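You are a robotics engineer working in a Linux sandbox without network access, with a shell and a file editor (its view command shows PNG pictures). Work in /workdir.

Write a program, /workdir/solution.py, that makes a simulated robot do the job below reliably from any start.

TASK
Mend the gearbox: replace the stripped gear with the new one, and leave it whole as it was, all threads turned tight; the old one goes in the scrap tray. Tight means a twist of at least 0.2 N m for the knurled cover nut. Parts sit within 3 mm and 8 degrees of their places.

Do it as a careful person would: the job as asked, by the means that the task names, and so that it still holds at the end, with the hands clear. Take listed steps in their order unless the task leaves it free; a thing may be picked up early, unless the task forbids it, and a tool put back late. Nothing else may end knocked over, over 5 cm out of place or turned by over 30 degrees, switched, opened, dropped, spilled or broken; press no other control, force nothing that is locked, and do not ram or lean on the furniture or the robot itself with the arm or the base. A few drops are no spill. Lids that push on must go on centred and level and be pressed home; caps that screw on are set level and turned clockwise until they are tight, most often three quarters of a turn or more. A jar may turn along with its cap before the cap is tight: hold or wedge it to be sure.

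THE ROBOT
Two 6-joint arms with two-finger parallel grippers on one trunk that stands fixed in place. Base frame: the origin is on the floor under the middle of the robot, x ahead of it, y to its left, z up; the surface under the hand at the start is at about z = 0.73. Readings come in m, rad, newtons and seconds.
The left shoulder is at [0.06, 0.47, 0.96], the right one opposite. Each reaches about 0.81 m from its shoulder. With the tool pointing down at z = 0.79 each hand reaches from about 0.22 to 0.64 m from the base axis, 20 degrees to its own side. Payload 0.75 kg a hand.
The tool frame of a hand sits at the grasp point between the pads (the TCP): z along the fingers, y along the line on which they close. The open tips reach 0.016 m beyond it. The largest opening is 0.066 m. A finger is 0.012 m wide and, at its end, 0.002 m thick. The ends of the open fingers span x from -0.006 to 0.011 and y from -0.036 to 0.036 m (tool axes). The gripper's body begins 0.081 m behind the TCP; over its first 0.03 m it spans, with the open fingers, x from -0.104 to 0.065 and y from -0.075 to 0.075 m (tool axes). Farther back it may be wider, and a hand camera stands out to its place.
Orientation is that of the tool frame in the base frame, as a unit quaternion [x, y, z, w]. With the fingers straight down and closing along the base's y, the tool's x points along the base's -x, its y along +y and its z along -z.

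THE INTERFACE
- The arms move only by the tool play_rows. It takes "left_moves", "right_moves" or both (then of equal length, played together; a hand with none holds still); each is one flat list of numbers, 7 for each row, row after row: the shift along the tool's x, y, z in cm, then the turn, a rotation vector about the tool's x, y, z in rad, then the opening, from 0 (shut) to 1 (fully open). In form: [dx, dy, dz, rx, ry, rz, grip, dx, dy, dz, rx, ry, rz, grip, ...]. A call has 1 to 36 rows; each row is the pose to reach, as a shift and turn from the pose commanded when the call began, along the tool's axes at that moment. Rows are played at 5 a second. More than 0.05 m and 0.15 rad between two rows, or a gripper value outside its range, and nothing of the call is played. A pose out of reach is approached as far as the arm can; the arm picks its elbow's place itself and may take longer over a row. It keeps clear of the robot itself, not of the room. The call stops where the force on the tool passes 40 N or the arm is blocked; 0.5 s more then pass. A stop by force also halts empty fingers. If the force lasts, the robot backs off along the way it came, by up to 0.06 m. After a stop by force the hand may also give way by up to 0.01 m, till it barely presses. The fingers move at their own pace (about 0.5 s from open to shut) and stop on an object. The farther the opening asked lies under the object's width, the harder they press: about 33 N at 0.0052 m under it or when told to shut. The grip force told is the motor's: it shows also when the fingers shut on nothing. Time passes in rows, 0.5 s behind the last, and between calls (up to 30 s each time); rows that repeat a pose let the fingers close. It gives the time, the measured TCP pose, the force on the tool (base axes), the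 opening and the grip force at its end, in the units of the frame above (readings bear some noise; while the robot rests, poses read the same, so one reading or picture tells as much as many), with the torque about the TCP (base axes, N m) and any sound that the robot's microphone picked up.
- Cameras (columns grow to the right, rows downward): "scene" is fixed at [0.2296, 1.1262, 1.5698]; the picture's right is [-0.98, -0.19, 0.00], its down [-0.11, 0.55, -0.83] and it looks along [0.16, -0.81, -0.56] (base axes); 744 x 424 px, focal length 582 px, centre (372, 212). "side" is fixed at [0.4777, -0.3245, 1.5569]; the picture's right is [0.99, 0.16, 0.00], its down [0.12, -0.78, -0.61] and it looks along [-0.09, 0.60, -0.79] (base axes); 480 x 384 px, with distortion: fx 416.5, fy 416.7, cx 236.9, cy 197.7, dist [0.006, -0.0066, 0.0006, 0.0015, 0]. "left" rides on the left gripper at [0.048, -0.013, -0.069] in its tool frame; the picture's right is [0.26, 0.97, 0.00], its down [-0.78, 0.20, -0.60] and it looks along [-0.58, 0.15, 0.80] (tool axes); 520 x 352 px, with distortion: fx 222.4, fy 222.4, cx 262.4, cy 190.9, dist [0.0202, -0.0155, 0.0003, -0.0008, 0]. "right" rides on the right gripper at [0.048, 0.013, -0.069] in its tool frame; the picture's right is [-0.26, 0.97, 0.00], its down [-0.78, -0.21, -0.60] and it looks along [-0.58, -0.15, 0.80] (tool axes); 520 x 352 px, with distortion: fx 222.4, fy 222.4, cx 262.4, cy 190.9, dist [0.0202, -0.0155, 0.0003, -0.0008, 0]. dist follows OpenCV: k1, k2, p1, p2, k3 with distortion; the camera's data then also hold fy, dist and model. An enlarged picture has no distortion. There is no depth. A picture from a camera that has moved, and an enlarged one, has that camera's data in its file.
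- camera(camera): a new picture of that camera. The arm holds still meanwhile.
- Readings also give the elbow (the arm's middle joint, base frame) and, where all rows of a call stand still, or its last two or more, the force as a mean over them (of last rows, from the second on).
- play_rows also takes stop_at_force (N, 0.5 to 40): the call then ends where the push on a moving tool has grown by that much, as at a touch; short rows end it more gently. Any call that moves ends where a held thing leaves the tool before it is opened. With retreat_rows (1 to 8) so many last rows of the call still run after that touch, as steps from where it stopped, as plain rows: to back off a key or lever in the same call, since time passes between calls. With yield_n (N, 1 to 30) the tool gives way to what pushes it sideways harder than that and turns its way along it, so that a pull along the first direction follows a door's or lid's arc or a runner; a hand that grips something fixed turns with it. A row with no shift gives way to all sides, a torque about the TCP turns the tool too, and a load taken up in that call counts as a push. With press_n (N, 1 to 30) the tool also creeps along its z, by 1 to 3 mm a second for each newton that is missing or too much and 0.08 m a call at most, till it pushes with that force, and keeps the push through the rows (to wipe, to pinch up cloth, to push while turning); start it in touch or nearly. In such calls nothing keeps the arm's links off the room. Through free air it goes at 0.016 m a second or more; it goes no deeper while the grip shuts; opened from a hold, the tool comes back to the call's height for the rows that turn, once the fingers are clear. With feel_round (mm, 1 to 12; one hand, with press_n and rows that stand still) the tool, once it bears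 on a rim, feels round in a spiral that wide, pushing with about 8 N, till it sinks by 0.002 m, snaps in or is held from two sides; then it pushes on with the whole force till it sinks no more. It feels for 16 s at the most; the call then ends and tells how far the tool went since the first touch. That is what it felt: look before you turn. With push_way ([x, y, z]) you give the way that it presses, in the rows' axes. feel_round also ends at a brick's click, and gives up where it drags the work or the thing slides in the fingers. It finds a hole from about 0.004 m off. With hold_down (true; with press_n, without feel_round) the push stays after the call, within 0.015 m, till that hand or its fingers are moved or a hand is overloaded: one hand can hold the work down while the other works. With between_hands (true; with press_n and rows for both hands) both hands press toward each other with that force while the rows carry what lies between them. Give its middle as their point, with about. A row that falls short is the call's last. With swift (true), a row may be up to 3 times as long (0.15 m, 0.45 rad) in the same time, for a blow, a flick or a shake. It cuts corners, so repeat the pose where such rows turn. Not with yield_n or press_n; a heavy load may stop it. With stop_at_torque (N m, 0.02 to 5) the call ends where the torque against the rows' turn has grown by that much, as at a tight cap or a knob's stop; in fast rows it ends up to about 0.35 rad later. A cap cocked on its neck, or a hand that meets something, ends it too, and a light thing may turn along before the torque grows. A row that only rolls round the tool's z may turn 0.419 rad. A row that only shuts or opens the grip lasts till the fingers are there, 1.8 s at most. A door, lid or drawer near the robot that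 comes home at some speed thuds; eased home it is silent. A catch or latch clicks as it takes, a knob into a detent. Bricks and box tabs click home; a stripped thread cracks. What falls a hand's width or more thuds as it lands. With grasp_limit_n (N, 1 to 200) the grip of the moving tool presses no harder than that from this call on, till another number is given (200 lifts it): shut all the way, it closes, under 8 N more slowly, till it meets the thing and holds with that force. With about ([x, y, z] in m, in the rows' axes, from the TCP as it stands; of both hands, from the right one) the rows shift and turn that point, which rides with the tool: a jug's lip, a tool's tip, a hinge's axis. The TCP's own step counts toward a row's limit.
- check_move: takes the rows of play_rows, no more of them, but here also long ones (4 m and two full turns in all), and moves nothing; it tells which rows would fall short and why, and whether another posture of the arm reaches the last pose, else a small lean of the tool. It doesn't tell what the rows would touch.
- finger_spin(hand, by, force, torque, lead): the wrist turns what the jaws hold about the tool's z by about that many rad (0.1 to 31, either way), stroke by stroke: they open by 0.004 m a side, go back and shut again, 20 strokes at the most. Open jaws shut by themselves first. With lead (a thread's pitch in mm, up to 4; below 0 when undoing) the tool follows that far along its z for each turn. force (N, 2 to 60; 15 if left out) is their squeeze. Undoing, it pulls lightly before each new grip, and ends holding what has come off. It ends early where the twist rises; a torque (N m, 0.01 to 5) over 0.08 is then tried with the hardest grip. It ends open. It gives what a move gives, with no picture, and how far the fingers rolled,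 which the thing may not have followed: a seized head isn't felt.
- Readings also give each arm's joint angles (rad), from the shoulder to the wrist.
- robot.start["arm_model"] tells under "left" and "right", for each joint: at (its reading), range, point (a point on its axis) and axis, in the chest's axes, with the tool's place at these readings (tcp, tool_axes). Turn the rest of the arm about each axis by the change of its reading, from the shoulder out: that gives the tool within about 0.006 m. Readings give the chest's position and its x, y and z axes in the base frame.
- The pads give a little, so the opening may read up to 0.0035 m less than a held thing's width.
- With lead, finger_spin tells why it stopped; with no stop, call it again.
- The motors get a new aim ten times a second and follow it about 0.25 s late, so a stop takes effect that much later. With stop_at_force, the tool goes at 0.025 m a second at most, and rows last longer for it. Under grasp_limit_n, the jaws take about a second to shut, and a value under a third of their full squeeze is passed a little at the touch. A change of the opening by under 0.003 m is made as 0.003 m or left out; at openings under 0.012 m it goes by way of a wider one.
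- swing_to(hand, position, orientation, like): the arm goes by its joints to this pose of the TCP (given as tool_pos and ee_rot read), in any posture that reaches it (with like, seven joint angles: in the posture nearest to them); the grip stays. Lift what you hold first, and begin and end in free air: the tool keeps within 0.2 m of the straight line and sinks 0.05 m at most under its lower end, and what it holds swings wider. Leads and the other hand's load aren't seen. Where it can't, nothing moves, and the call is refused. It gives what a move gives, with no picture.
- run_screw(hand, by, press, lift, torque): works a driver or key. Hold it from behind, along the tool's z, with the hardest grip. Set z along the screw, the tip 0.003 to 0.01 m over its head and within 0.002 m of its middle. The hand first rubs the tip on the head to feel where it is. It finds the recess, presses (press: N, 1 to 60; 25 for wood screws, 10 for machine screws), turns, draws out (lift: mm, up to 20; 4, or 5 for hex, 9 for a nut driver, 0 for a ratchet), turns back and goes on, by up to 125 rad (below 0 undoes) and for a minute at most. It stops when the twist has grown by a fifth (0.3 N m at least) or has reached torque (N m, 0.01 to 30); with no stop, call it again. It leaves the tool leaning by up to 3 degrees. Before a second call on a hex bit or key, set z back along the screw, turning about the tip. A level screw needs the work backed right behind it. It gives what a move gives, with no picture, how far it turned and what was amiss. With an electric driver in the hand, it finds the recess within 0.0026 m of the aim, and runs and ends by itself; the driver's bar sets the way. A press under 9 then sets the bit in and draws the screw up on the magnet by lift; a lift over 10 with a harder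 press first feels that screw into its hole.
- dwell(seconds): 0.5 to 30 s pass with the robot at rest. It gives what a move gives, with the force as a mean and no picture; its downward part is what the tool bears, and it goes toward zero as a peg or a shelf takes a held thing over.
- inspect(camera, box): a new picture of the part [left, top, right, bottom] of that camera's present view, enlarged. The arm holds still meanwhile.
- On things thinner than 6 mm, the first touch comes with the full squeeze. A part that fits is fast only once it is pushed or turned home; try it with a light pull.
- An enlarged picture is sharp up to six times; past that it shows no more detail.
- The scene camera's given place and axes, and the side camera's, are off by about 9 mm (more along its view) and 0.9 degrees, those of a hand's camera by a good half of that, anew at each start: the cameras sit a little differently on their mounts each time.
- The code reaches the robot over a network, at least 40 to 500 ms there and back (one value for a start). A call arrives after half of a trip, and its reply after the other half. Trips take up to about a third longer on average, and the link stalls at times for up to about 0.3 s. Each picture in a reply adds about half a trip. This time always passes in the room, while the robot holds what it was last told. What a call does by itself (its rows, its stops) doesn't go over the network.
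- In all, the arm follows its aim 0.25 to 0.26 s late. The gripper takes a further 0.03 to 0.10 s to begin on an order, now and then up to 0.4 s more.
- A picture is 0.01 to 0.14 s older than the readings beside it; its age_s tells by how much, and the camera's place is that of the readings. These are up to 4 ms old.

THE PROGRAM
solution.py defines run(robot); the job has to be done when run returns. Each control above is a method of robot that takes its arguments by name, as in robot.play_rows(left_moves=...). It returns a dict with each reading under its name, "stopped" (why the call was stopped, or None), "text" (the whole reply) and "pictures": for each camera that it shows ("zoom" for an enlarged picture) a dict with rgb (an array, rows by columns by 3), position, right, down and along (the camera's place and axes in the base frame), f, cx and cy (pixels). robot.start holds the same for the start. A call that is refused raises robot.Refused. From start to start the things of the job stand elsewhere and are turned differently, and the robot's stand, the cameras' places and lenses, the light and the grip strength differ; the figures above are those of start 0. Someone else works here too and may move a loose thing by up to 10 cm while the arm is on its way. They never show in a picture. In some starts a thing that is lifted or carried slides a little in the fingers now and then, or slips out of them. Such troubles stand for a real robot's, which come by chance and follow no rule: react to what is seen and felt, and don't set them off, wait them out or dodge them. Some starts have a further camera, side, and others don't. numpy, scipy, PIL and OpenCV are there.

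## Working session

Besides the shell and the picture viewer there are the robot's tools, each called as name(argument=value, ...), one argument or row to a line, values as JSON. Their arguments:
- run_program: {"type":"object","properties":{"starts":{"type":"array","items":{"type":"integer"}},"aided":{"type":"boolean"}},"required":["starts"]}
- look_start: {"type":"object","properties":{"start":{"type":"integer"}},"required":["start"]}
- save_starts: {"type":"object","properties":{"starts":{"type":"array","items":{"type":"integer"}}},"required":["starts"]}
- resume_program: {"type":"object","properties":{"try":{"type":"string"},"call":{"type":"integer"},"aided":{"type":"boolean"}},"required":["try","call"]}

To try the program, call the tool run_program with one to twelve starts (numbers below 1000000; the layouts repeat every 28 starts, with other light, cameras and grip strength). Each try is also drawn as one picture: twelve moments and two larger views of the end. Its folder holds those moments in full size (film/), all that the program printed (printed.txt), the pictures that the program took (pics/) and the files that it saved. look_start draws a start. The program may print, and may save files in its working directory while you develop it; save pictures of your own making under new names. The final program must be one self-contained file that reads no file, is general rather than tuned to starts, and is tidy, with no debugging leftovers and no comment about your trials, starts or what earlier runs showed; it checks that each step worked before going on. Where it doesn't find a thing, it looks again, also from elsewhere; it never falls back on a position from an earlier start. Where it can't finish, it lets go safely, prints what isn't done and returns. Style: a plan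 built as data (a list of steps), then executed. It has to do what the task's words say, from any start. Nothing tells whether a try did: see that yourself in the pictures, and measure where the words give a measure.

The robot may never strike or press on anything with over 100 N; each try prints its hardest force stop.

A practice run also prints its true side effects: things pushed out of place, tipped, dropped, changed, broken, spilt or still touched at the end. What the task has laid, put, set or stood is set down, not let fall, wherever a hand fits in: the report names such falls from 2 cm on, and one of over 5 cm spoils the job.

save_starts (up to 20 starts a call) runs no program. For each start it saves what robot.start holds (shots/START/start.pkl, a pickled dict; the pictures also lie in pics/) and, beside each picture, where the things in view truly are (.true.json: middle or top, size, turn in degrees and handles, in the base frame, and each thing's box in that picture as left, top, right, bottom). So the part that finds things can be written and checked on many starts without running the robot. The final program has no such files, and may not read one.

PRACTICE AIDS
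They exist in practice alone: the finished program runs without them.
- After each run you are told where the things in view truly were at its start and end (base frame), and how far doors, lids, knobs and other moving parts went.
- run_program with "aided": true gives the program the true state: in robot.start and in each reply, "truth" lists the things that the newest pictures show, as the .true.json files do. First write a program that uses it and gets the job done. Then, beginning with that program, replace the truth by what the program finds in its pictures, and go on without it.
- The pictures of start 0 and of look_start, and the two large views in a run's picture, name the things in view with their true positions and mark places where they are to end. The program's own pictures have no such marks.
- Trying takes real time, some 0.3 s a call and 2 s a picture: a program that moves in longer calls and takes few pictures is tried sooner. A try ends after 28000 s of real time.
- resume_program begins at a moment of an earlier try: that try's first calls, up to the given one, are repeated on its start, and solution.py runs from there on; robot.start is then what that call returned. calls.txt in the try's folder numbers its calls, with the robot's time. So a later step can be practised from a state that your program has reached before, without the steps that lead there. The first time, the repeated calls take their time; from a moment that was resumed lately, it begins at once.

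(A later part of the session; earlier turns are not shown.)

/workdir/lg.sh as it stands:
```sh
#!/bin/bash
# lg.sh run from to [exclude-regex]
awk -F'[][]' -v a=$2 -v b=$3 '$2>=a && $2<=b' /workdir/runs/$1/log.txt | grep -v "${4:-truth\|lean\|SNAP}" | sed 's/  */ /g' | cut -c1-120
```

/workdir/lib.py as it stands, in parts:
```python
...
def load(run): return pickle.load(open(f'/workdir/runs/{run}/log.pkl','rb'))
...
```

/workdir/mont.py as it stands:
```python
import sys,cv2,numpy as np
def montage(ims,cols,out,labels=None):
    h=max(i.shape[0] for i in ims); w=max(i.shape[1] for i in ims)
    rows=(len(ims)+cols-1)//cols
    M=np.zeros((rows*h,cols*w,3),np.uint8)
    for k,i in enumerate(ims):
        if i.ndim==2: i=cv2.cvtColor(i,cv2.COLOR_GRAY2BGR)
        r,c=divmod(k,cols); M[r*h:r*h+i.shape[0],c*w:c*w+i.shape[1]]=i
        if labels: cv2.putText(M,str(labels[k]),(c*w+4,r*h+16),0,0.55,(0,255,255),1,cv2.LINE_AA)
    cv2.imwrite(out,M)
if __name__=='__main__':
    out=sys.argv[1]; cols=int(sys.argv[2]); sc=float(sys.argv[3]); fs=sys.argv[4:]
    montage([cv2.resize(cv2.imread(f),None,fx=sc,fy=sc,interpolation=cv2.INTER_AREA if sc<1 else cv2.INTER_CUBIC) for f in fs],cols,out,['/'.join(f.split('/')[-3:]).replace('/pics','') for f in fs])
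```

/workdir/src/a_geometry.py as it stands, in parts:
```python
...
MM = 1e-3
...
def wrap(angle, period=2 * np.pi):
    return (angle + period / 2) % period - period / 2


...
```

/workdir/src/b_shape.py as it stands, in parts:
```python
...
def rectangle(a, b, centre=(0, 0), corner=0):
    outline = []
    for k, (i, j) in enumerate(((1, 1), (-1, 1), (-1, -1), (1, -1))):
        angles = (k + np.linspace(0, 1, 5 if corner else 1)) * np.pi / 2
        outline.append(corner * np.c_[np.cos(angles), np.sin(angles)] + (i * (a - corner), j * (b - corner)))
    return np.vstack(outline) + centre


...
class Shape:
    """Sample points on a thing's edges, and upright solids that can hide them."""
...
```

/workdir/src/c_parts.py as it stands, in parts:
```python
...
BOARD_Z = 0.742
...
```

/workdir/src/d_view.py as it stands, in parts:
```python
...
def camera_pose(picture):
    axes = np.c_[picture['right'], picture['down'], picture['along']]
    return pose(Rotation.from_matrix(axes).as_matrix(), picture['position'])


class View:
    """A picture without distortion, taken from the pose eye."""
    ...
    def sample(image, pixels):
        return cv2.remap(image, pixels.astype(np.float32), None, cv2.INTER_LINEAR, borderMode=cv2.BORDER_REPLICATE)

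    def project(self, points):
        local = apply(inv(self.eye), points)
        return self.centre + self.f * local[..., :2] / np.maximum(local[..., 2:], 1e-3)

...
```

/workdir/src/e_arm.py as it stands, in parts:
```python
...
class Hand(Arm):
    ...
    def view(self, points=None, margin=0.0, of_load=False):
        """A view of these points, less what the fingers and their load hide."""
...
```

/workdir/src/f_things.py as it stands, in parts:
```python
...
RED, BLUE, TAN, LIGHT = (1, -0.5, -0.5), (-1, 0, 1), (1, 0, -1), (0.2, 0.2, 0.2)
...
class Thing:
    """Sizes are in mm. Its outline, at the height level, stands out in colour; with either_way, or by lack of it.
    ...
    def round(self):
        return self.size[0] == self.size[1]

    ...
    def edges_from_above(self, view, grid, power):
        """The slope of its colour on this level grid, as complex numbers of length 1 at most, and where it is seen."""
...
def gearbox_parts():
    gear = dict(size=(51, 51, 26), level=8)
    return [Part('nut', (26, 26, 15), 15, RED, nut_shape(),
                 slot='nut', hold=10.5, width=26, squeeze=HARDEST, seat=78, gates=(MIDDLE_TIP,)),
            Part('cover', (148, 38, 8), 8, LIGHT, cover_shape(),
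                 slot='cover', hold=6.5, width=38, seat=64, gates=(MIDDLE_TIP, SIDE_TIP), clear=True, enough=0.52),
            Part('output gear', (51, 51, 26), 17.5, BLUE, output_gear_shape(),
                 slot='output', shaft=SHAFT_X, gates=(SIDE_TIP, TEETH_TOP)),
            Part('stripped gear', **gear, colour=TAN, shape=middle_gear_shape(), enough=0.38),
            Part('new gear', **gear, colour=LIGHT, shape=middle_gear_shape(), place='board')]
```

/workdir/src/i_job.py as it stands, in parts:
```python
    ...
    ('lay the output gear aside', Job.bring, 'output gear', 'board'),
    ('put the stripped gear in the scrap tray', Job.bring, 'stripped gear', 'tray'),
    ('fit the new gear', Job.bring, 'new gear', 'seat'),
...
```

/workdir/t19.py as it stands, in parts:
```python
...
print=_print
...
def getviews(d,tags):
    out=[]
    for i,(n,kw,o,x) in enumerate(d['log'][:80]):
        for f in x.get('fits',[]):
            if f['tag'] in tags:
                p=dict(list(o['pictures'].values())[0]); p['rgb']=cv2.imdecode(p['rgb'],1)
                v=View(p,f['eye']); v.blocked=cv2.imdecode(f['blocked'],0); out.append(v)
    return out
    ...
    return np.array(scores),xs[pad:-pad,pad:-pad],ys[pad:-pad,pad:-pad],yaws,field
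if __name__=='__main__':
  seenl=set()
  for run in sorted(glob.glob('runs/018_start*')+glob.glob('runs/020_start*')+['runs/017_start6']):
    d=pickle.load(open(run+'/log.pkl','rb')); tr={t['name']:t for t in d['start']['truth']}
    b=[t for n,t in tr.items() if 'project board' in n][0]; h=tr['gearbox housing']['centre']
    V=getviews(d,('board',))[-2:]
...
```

View /workdir/v/a.png

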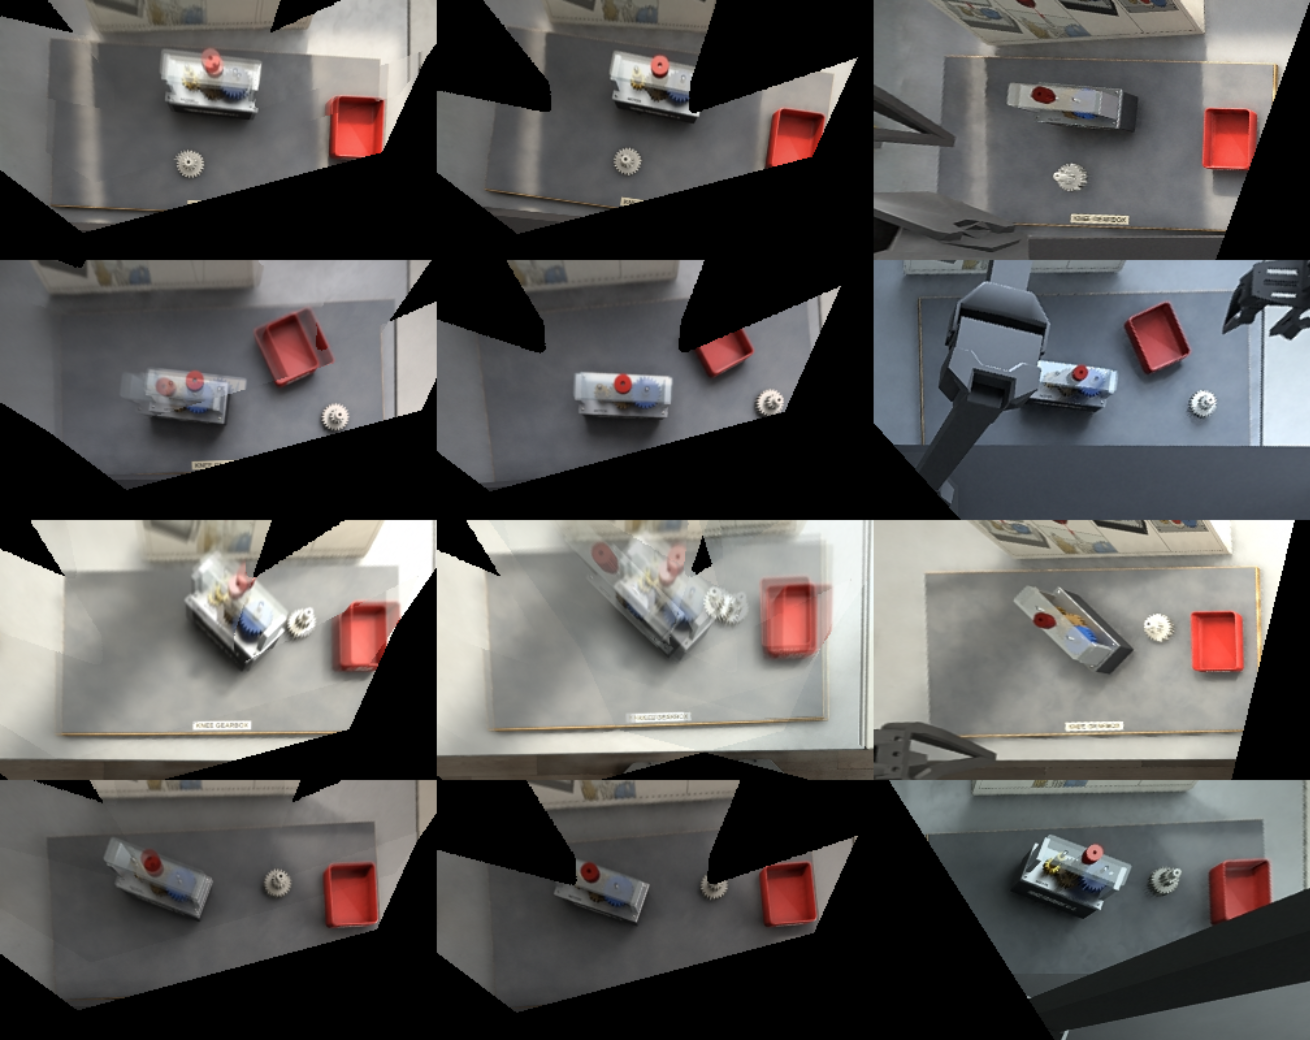

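```bash
cd /workdir && cat > t21.py <<'E'
from t19 import *
DARK=(-1,-1,-1)
def maps2(views,centre,cues,reach=0.16,blur=1.2):
    cell=4e-3; pad=int(np.hypot(640,320)/2*MM/cell)+2
    steps=np.arange(-int(reach/cell)-pad,int(reach/cell)+pad+1)*cell
    xs,ys=np.meshgrid(centre[0]+steps,centre[1]+steps); grid=np.dstack([xs,ys,0*xs+BOARD_Z-.002])
    rim=Shape(); rim.rim(rectangle(320,160),0,one_sided=True,step=1)
    yaws=np.linspace(0,np.pi,int(1.6*pad),endpoint=False); res=[]
    for c,power in cues:
        B=Thing('b',(640,320,0),-2,c)
        fields,seen=zip(*(B.edges_from_above(v,grid,power) for v in views))
        field=sum(fields)/np.maximum(sum(seen),1)
        field=cv2.GaussianBlur(np.dstack([field.real,field.imag]).astype(np.float32),(0,0),blur); scores=[]
        for yaw in yaws:
            points,normals=(rim.edges[:,k:k+2]@(1,1j)*np.exp(1j*yaw) for k in (0,6))
            st,inw=np.zeros((2*pad+1,2*pad+1,2),np.float32),(-normals)**power/len(points)
            cells=np.round(np.c_[points.imag,points.real]/cell).astype(int)+pad
            np.add.at(st,tuple(cells.T),np.c_[inw.real,inw.imag]); scores.append(cv2.matchTemplate(field,st,cv2.TM_CCORR))
        res.append(np.array(scores))
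    return res,xs[pad:-pad,pad:-pad],ys[pad:-pad,pad:-pad],yaws
if __name__=='__main__':
  for run in sorted(glob.glob('runs/018_start*')+glob.glob('runs/020_start*')+['runs/017_start6']):
    d=pickle.load(open(run+'/log.pkl','rb')); tr={t['name']:t for t in d['start']['truth']}
    b=[t for n,t in tr.items() if 'project board' in n][0]; h=tr['gearbox housing']['centre']
    V=getviews(d,('board',))[-2:]
    (A,Bm,C),xs,ys,yaws=maps2(V,h,[(TAN,2),((-.2,-.2,-.2),1),((-.6,-.6,-.6),1)])
    dist=np.hypot(xs-b['centre'][0],ys-b['centre'][1])[None]+0.3*np.abs(wrap(yaws-np.radians(b['yaw']),np.pi))[:,None,None]
    ok=np.ones(dist.shape,bool)
    for n,m in (('scrap tray',.03),('new gear',.015),('gearbox housing',.04)):
        if n in tr:
            z=((tr[n]['centre'][0]-xs)+1j*(tr[n]['centre'][1]-ys))[None]*np.exp(-1j*yaws)[:,None,None]
            ok&=(np.abs(z.real)<.32-m)&(np.abs(z.imag)<.16-m)
    print(run[5:],*[f'{M[dist<.04].max():.2f}/{M[dist>.06].max():.2f}/{M[(dist>.06)&ok].max():.2f}' for M in (Bm,C,(A+C)/2)],flush=True)
E
python3 t21.py
```

```text
017_start6 0.30/0.17/0.17 0.30/0.17/0.17 0.27/0.18/0.15
018_start0 0.31/0.21/0.21 0.31/0.21/0.21 0.29/0.21/0.21
018_start13 0.24/0.20/0.16 0.24/0.20/0.16 0.21/0.17/0.14
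018_start16 0.22/0.17/0.17 0.22/0.17/0.17 0.21/0.18/0.18
018_start19 0.18/0.20/0.20 0.18/0.20/0.20 0.20/0.19/0.19
018_start26 0.32/0.23/0.23 0.32/0.23/0.23 0.28/0.19/0.19
018_start3 0.31/0.24/0.24 0.31/0.24/0.24 0.36/0.29/0.29
020_start28 0.29/0.19/0.19 0.29/0.19/0.19 0.25/0.18/0.18
020_start29 0.22/0.17/0.17 0.22/0.17/0.17 0.22/0.18/0.18
020_start30 0.15/0.16/0.12 0.15/0.16/0.12 0.17/0.15/0.15
020_start31 0.16/0.14/0.14 0.16/0.14/0.14 0.21/0.17/0.17
020_start32 0.26/0.16/0.16 0.26/0.16/0.16 0.24/0.16/0.15
020_start33 0.18/0.17/0.17 0.18/0.17/0.17 0.19/0.17/0.17
020_start36 0.25/0.20/0.16 0.25/0.20/0.16 0.23/0.15/0.13
020_start41 0.25/0.20/0.17 0.25/0.20/0.17 0.24/0.20/0.16
020_start44 0.32/0.23/0.23 0.32/0.23/0.23 0.32/0.23/0.23
020_start54 0.38/0.26/0.26 0.38/0.26/0.26 0.33/0.21/0.21
```

```bash
cd /workdir && cat > t22.py <<'E'
from t19 import *
cell=4e-3; pad=int(np.hypot(640,320)/2*MM/cell)+2; reach=.15
rim=Shape(); rim.rim(rectangle(320,160),0,one_sided=True,step=1)
yaws=np.linspace(0,np.pi,int(1.6*pad),endpoint=False)
yaws=yaws[(yaws>1.2)&(yaws<2.6)]
def stencil(yaw,power):
    points,normals=(rim.edges[:,k:k+2]@(1,1j)*np.exp(1j*yaw) for k in (0,6))
    st,inw=np.zeros((2*pad+1,2*pad+1,2),np.float32),(-normals)**power/len(points)
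    cells=np.round(np.c_[points.imag,points.real]/cell).astype(int)+pad
    np.add.at(st,tuple(cells.T),np.c_[inw.real,inw.imag]); return st
ST={p:[stencil(y,p) for y in yaws] for p in (1,2)}
def fld(view,grid,colour,power,g):
    pixels = view.project(grid)
    seen = (pixels > 2).all(2) & (pixels < view.size - 3).all(2) & (view.sample(view.blocked, pixels) == 0)
    tint = cv2.GaussianBlur(view.tint(colour), (0, 0), 0.8)
    tint = cv2.GaussianBlur(view.sample(tint, pixels), (0, 0), 0.8)
    slope = (cv2.Sobel(tint, cv2.CV_32F, 1, 0) + 1j * cv2.Sobel(tint, cv2.CV_32F, 0, 1)) / 8
    grain = g * np.median(np.abs(slope[seen]))
    return seen * np.abs(slope) ** 2 / (np.abs(slope) ** 2 + grain ** 2) * np.exp(1j * power * np.angle(slope)), seen
def score(views,grid,colour,power,g,blur):
    fields,seen=zip(*(fld(v,grid,colour,power,g) for v in views))
    field=sum(fields)/np.maximum(sum(seen),1)
    field=cv2.GaussianBlur(np.dstack([field.real,field.imag]).astype(np.float32),(0,0),blur)
    return np.array([cv2.matchTemplate(field,st,cv2.TM_CCORR) for st in ST[power]])
D=(-1,-1,-1); R=[]
for run in sorted(glob.glob('runs/018_start*')+glob.glob('runs/020_start*')+['runs/017_start6']):
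    d=pickle.load(open(run+'/log.pkl','rb')); tr={t['name']:t for t in d['start']['truth']}
    b=[t for n,t in tr.items() if 'project board' in n][0]; h=tr['gearbox housing']['centre']
    V=getviews(d,('board',))[-2:]; sc=d['start']['pictures']['scene']; S=View(sc,camera_pose(sc))
    steps=np.arange(-int(reach/cell)-pad,int(reach/cell)+pad+1)*cell
    xs,ys=np.meshgrid(h[0]+steps,h[1]+steps); grid=np.dstack([xs,ys,0*xs+BOARD_Z-.002]); xs,ys=xs[pad:-pad,pad:-pad],ys[pad:-pad,pad:-pad]
    dist=np.hypot(xs-b['centre'][0],ys-b['centre'][1])[None]+0.3*np.abs(wrap(yaws-np.radians(b['yaw']),np.pi))[:,None,None]
    out=[]
    for g,blur in ((5,1.2),(2,1.2),(2,2)):
        A,C,As,Cs=[score(v,grid,c,p,g,blur) for v in (V,[S]) for c,p in ((TAN,2),(D,1))]
        from scipy.ndimage import maximum_filter
        for M in (C,A+C,A+C+maximum_filter(As+Cs,(3,9,9))): out.append(M[dist<.035].max()/M[dist>.06].max())
    R.append(out); print(run[5:],np.array(out),flush=True)
print(np.min(R,0),np.mean(R,0))
E
python3 t22.py
```

```text
017_start6 [1.74 1.51 1.04 1.65 1.66 1.09 1.48 1.6  1.13]
018_start0 [1.49 1.37 1.37 1.53 1.5  1.34 1.36 1.47 1.28]
018_start13 [1.19 1.21 1.26 1.33 1.39 1.35 1.36 1.39 1.28]
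018_start16 [1.27 1.13 1.44 1.22 1.2  1.39 1.05 1.09 1.33]
018_start19 [0.88 1.08 1.2  1.08 1.2  1.36 1.05 1.23 1.36]
018_start26 [1.4  1.47 1.36 1.42 1.49 1.34 1.43 1.51 1.28]
018_start3 [1.29 1.24 1.26 1.28 1.24 1.28 1.3  1.26 1.33]
020_start28 [1.47 1.36 1.08 1.62 1.54 1.05 1.42 1.49 1.04]
020_start29 [1.31 1.17 1.23 1.53 1.41 1.37 1.54 1.43 1.3 ]
020_start30 [0.95 1.14 1.14 1.08 1.19 1.06 0.88 1.13 1.07]
020_start31 [1.1  1.26 1.29 1.13 1.3  1.26 1.01 1.28 1.24]
020_start32 [1.56 1.48 1.56 1.36 1.57 1.52 1.21 1.57 1.51]
020_start33 [0.86 0.99 1.17 0.83 1.01 1.13 0.81 0.97 1.09]
020_start36 [1.28 1.51 1.56 1.35 1.47 1.49 1.42 1.55 1.51]
020_start41 [1.23 1.2  1.23 1.31 1.35 1.34 1.17 1.28 1.37]
020_start44 [1.41 1.37 1.39 1.37 1.44 1.43 1.29 1.33 1.44]
020_start54 [1.46 1.53 1.23 1.53 1.62 1.27 1.62 1.66 1.26]
[0.86 0.99 1.04 0.83 1.01 1.05 0.81 0.97 1.04] [1.29 1.3  1.28 1.33 1.39 1.3  1.26 1.37 1.28]
```

```bash
cd /workdir && ./lg.sh 020_start54 322 350; ./lg.sh 020_start32 325 345 "lean\|SNAP\|truth.*gear\|truth.*tray"; python3 mont.py v/a.png 2 0.8 runs/020_start54/fit_33[0-4]*
```

```text
[323] settled [-0.8 0.1 -0.1]
[324] closed 37.1 at [ 2.2 0.3 17.5] tiltxy [-0.1 -0. ]
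[325] carry z 10.0 err [ 0.3 -0.2 -1.5] tilt 0.2 gap 37.1
[326] carry z 20.0 err [-0.1 -0.3 -1.6] tilt 0.2 gap 37.1
[327] fit cover q=0.84 [421.7 177.9 760.4] yaw -26.5 tilt 1.5
[327] grip [ 1.8 0.2 17.5] tiltxy [ 0.2 -1.7]
[327] STOP seat [391.7 12.3 806. ] yaw -108.5 tilt 0.0
[330] fit housing q=0.72 [386.8 4.4 741.8] yaw -103.0 tilt 0.7
[331] carry z 94.4 err [-1.2 -0.5 0.4] tilt 0.2 gap 37.1
[332] fit cover q=0.51 [386.6 3.1 837. ] yaw -103.0 tilt 0.9
[333] fit cover q=0.50 [386.6 3.2 837. ] yaw -102.9 tilt 0.9
[333] PRINT Trouble: the cover is not in the fingers as it should be
[333] STOP seat [387.8 3.6 806. ] yaw -103.0 tilt 0.0
[336] fit housing q=0.72 [387.5 3.6 741.7] yaw -103.0 tilt 0.1
[337] carry z 94.4 err [-1.2 -0.9 1.9] tilt 0.3 gap 37.1
[338] fit cover q=0.52 [386.5 2.9 838.3] yaw -103.1 tilt 1.0
[339] fit cover q=0.53 [386.5 3. 838.4] yaw -103.1 tilt 1.4
[339] grip [ 1.9 0.1 17.4] tiltxy [ 0. -0.5]
[340] fit housing q=0.64 [386.4 3.8 741.9] yaw -103.1 tilt 0.2
[341] settled [-0.4 0.4 -1.1]
[342] carry z 78.6 err [-0. -0.3 0.6] tilt 0.2 gap 37.1
[343] carry z 73.4 err [ 0.6 -0.3 -0.5] tilt 0.1 gap 37.1
[344] carry z 66.6 err [ 0.1 0.1 -1. ] tilt 0.2 gap 37.1
[345] carry z 63.5 err [ 0.3 -0.4 1.6] tilt 0.2 gap 37.1
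[350] fit housing q=0.62 [386.7 3.9 742.6] yaw -103.2 tilt 0.1
[325] fit cover q=0.65 [375.5 195.3 805.9] yaw -61.6 tilt 0.3
[325] ==== step 11 fit the nut t None
[325] GRASP nut left [436.1 379.2 763.5] yaw 149.4 tilt 0.0
[328] fit nut q=0.92 [434. 380. 743.1] yaw 179.9 tilt 0.5
[332] fit nut q=0.06 [429.4 380.9 742. ] yaw -179.8 tilt 0.0
[332] PRINT Trouble: the nut is not where it was
[332] truth knurled cover nut [0.34, 0.408, 0.749] -32.0 0 [0.742, 0.757]
[336] fit wide q=0.00 [0. 0. 0.] yaw 0.0 tilt 0.0
[337] fit nut q=0.78 [344. 416.7 743.7] yaw -1.8 tilt 0.2
[337] GRASP nut left [345.7 416.2 763.5] yaw 178.2 tilt 0.0
[340] fit nut q=0.91 [339. 407.9 739.9] yaw -2.2 tilt 0.3
[344] fit nut q=0.91 [339.4 408.1 742.2] yaw -2.5 tilt 0.3
```

View /workdir/v/a.png

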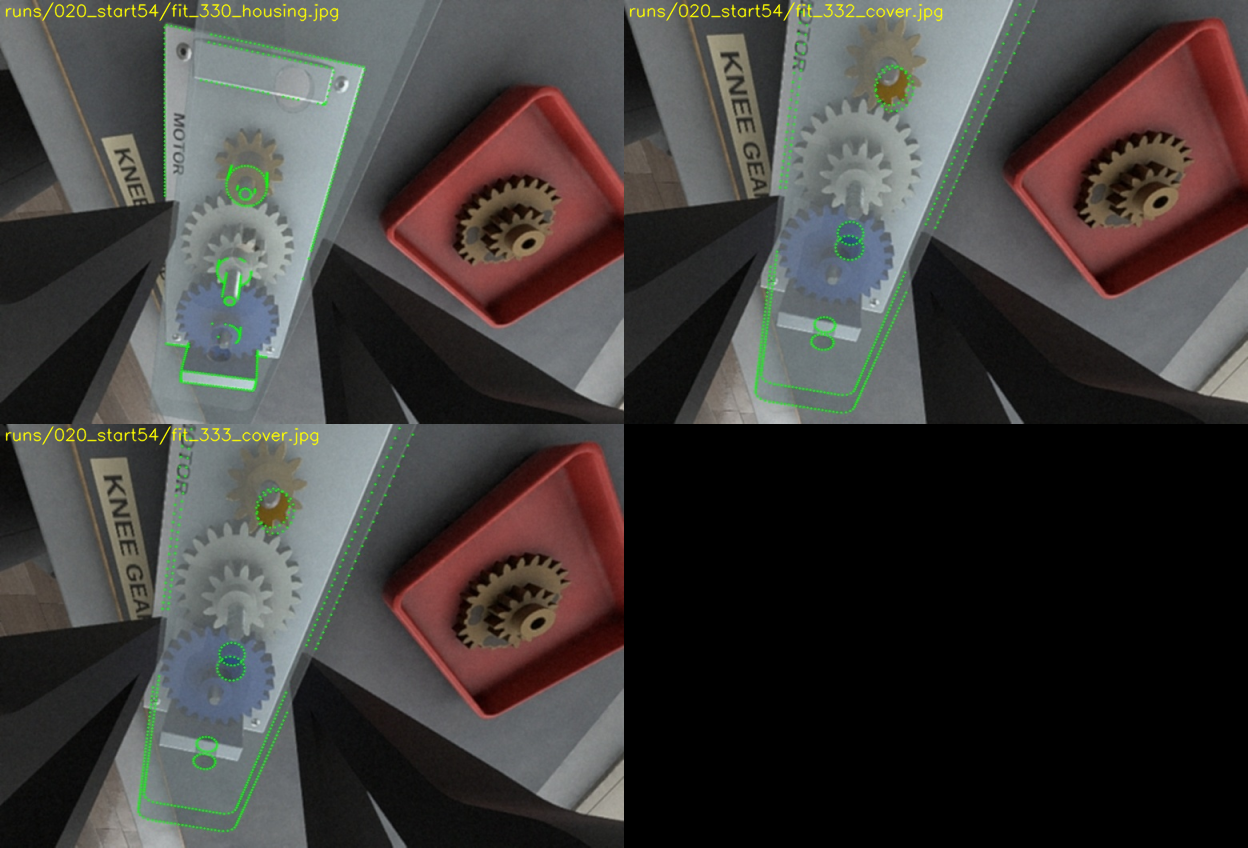

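```bash
cd /workdir && for t in cover housing nut "output gear" "stripped gear" "new gear" "scrap tray" "motor pinion" fingers; do echo "$t: $(cat runs/0{18,19,20}_start*/log.txt | grep "fit $t q=" | sed 's/.*q=\([0-9.]*\).*/\1/' | awk '{b=int($1*20); h[b]++} END{for(i=0;i<20;i++) if(h[i]) printf "%.2f:%d ", i/20, h[i]}')"; done; grep -n "fit cover q=0.[0-5]" runs/0{17,18,19,20}_start*/log.txt | sed 's/runs.//; s/.log.txt:[0-9]*:/ /; s/  */ /g' | head -40
```

```text
cover: 0.50:6 0.55:1 0.60:5 0.65:9 0.70:16 0.75:17 0.80:20 0.85:14 0.90:5 
housing: 0.20:1 0.25:15 0.30:11 0.35:5 0.40:2 0.45:2 0.50:9 0.55:20 0.60:49 0.65:120 0.70:189 0.75:114 0.80:54 0.85:8 
nut: 0.05:2 0.10:3 0.15:14 0.20:13 0.25:38 0.30:39 0.35:16 0.40:11 0.45:1 0.70:1 0.75:1 0.80:1 0.85:21 0.90:237 0.95:225 
output gear: 0.70:2 0.75:10 0.80:15 0.85:43 0.90:21 
stripped gear: 0.55:1 0.60:5 0.65:11 0.70:32 0.75:15 0.80:1 
new gear: 0.05:4 0.10:17 0.15:14 0.20:5 0.30:1 0.40:1 0.60:1 0.65:5 0.70:6 0.75:26 0.80:48 0.85:31 0.90:2 
scrap tray: 0.05:5 0.10:17 0.15:12 0.20:6 0.25:2 0.30:1 0.50:1 0.55:2 0.70:1 0.75:3 0.80:2 0.85:5 0.90:7 0.95:23 
motor pinion: 0.75:4 0.80:6 0.85:2 
fingers: 0.85:7 0.90:36 0.95:21 
020_start54 [144] fit cover q=0.55 [387. 3.8 806.3] yaw -103.2 tilt 0.1
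020_start54 [152] fit cover q=0.54 [386.6 4.8 830.7] yaw -102.7 tilt 0.6
020_start54 [332] fit cover q=0.51 [386.6 3.1 837. ] yaw -103.0 tilt 0.9
020_start54 [333] fit cover q=0.50 [386.6 3.2 837. ] yaw -102.9 tilt 0.9
020_start54 [338] fit cover q=0.52 [386.5 2.9 838.3] yaw -103.1 tilt 1.0
020_start54 [339] fit cover q=0.53 [386.5 3. 838.4] yaw -103.1 tilt 1.4
020_start54 [351] fit cover q=0.54 [386.8 3.7 806.1] yaw -103.1 tilt 0.6
```

```bash
cd /workdir && python3 - <<'E'
import pickle,glob,re,numpy as np
np.set_printoptions(precision=1,suppress=True,linewidth=200)
allf=[];rows=[]
for run in sorted(glob.glob('runs/020_start*')):
    txt=open(run+'/log.txt').read(); d=pickle.load(open(run+'/log.pkl','rb'))
    def fz(n):
        name,kw,o,x=d['log'][n-1]; s='left' if 'left_moves' in kw else 'right'
        p=np.array(o[s+'_tool_pos'][:2])-(0.06,0.47 if s=='left' else -0.47)
        return o[s+'_force'][2],np.linalg.norm(p)
    cur=[]
    for n,z,e in re.findall(r'\[(\d+)\]  carry z (\S+) err \[[^\]]*?(\S+)\s*\]',txt):
        z=float(z); e=float(e); f,r=fz(int(n))
        if z>85 or z in (10,20): allf.append((f,r))
        if z<=3: cur.append(f'{z+e:.0f}:{f:.0f}')
        elif cur: rows.append(f'{rr:.2f} '+' '.join(cur)); cur=[]
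        rr=r
a=np.array(allf); print(len(a),np.percentile(a[:,0],[0,1,50,99,100]))
for r in sorted(rows): print(r,end=' | ')
E
```

```text
228 [-5.4 -4.1 -1.9  0.5  0.8]
0.29 2:-1 -1:4 -2:14 | 0.29 4:-1 0:9 -0:27 | 0.31 2:-1 -1:10 -1:23 | 0.31 2:-1 -1:4 -2:15 | 0.31 3:0 -0:9 -1:19 | 0.31 4:-1 -0:1 -0:19 | 0.34 1:-3 0:5 -1:16 | 0.34 2:-1 -1:2 -2:12 | 0.34 2:-1 -3:-1 -6:-3 -10:-1 | 0.36 2:-1 1:5 -1:17 | 0.38 0:-2 -1:3 -1:14 | 0.39 2:-0 2:6 1:12 | 0.39 2:-2 -0:6 -1:13 | 0.39 2:-2 0:5 -0:17 | 0.39 3:-1 0:3 0:10 | 0.39 3:-2 0:6 -0:17 | 0.39 4:-1 1:5 0:13 | 0.40 3:-3 1:6 1:11 | 0.40 4:1 2:6 | 0.41 3:-0 1:7 1:16 | 0.41 3:-1 0:4 0:15 | 0.42 3:-2 -1:0 -2:10 | 0.44 3:-2 2:3 | 0.46 2:-1 -0:2 -1:10 | 0.46 3:-1 -0:2 -1:6 | 0.47 2:-2 2:5 | 0.47 5:5 5:6 | 0.48 3:-1 1:3 1:9 | 0.49 4:-0 0:1 -1:6 | 0.50 2:-3 1:3 1:6 | 0.50 2:0 1:2 0:8 | 0.51 4:-1 3:3 | 0.52 2:-2 -0:0 -0:2 | 0.53 0:-2 0:1 0:5 | 0.53 2:-2 1:-0 -0:3 | 0.53 2:-2 1:0 1:6 | 0.53 2:-4 0:-0 -0:6 | 0.54 2:-3 -2:-2 -3:2 -4:5 | 0.54 3:-2 -0:-1 -1:1 | 0.54 4:-2 -0:0 -1:2 | 0.55 2:-3 0:0 -1:2 | 0.57 3:-2 0:0 -1:3 | 0.58 3:0 -0:1 -1:3 | 0.60 4:-1 4:2 | 0.61 3:0 3:1 | 0.61 5:-0 3:2 | 0.63 5:-1 6:-0 | 0.66 1:-0 1:-2 1:0 | 0.66 6:-0 | 
```

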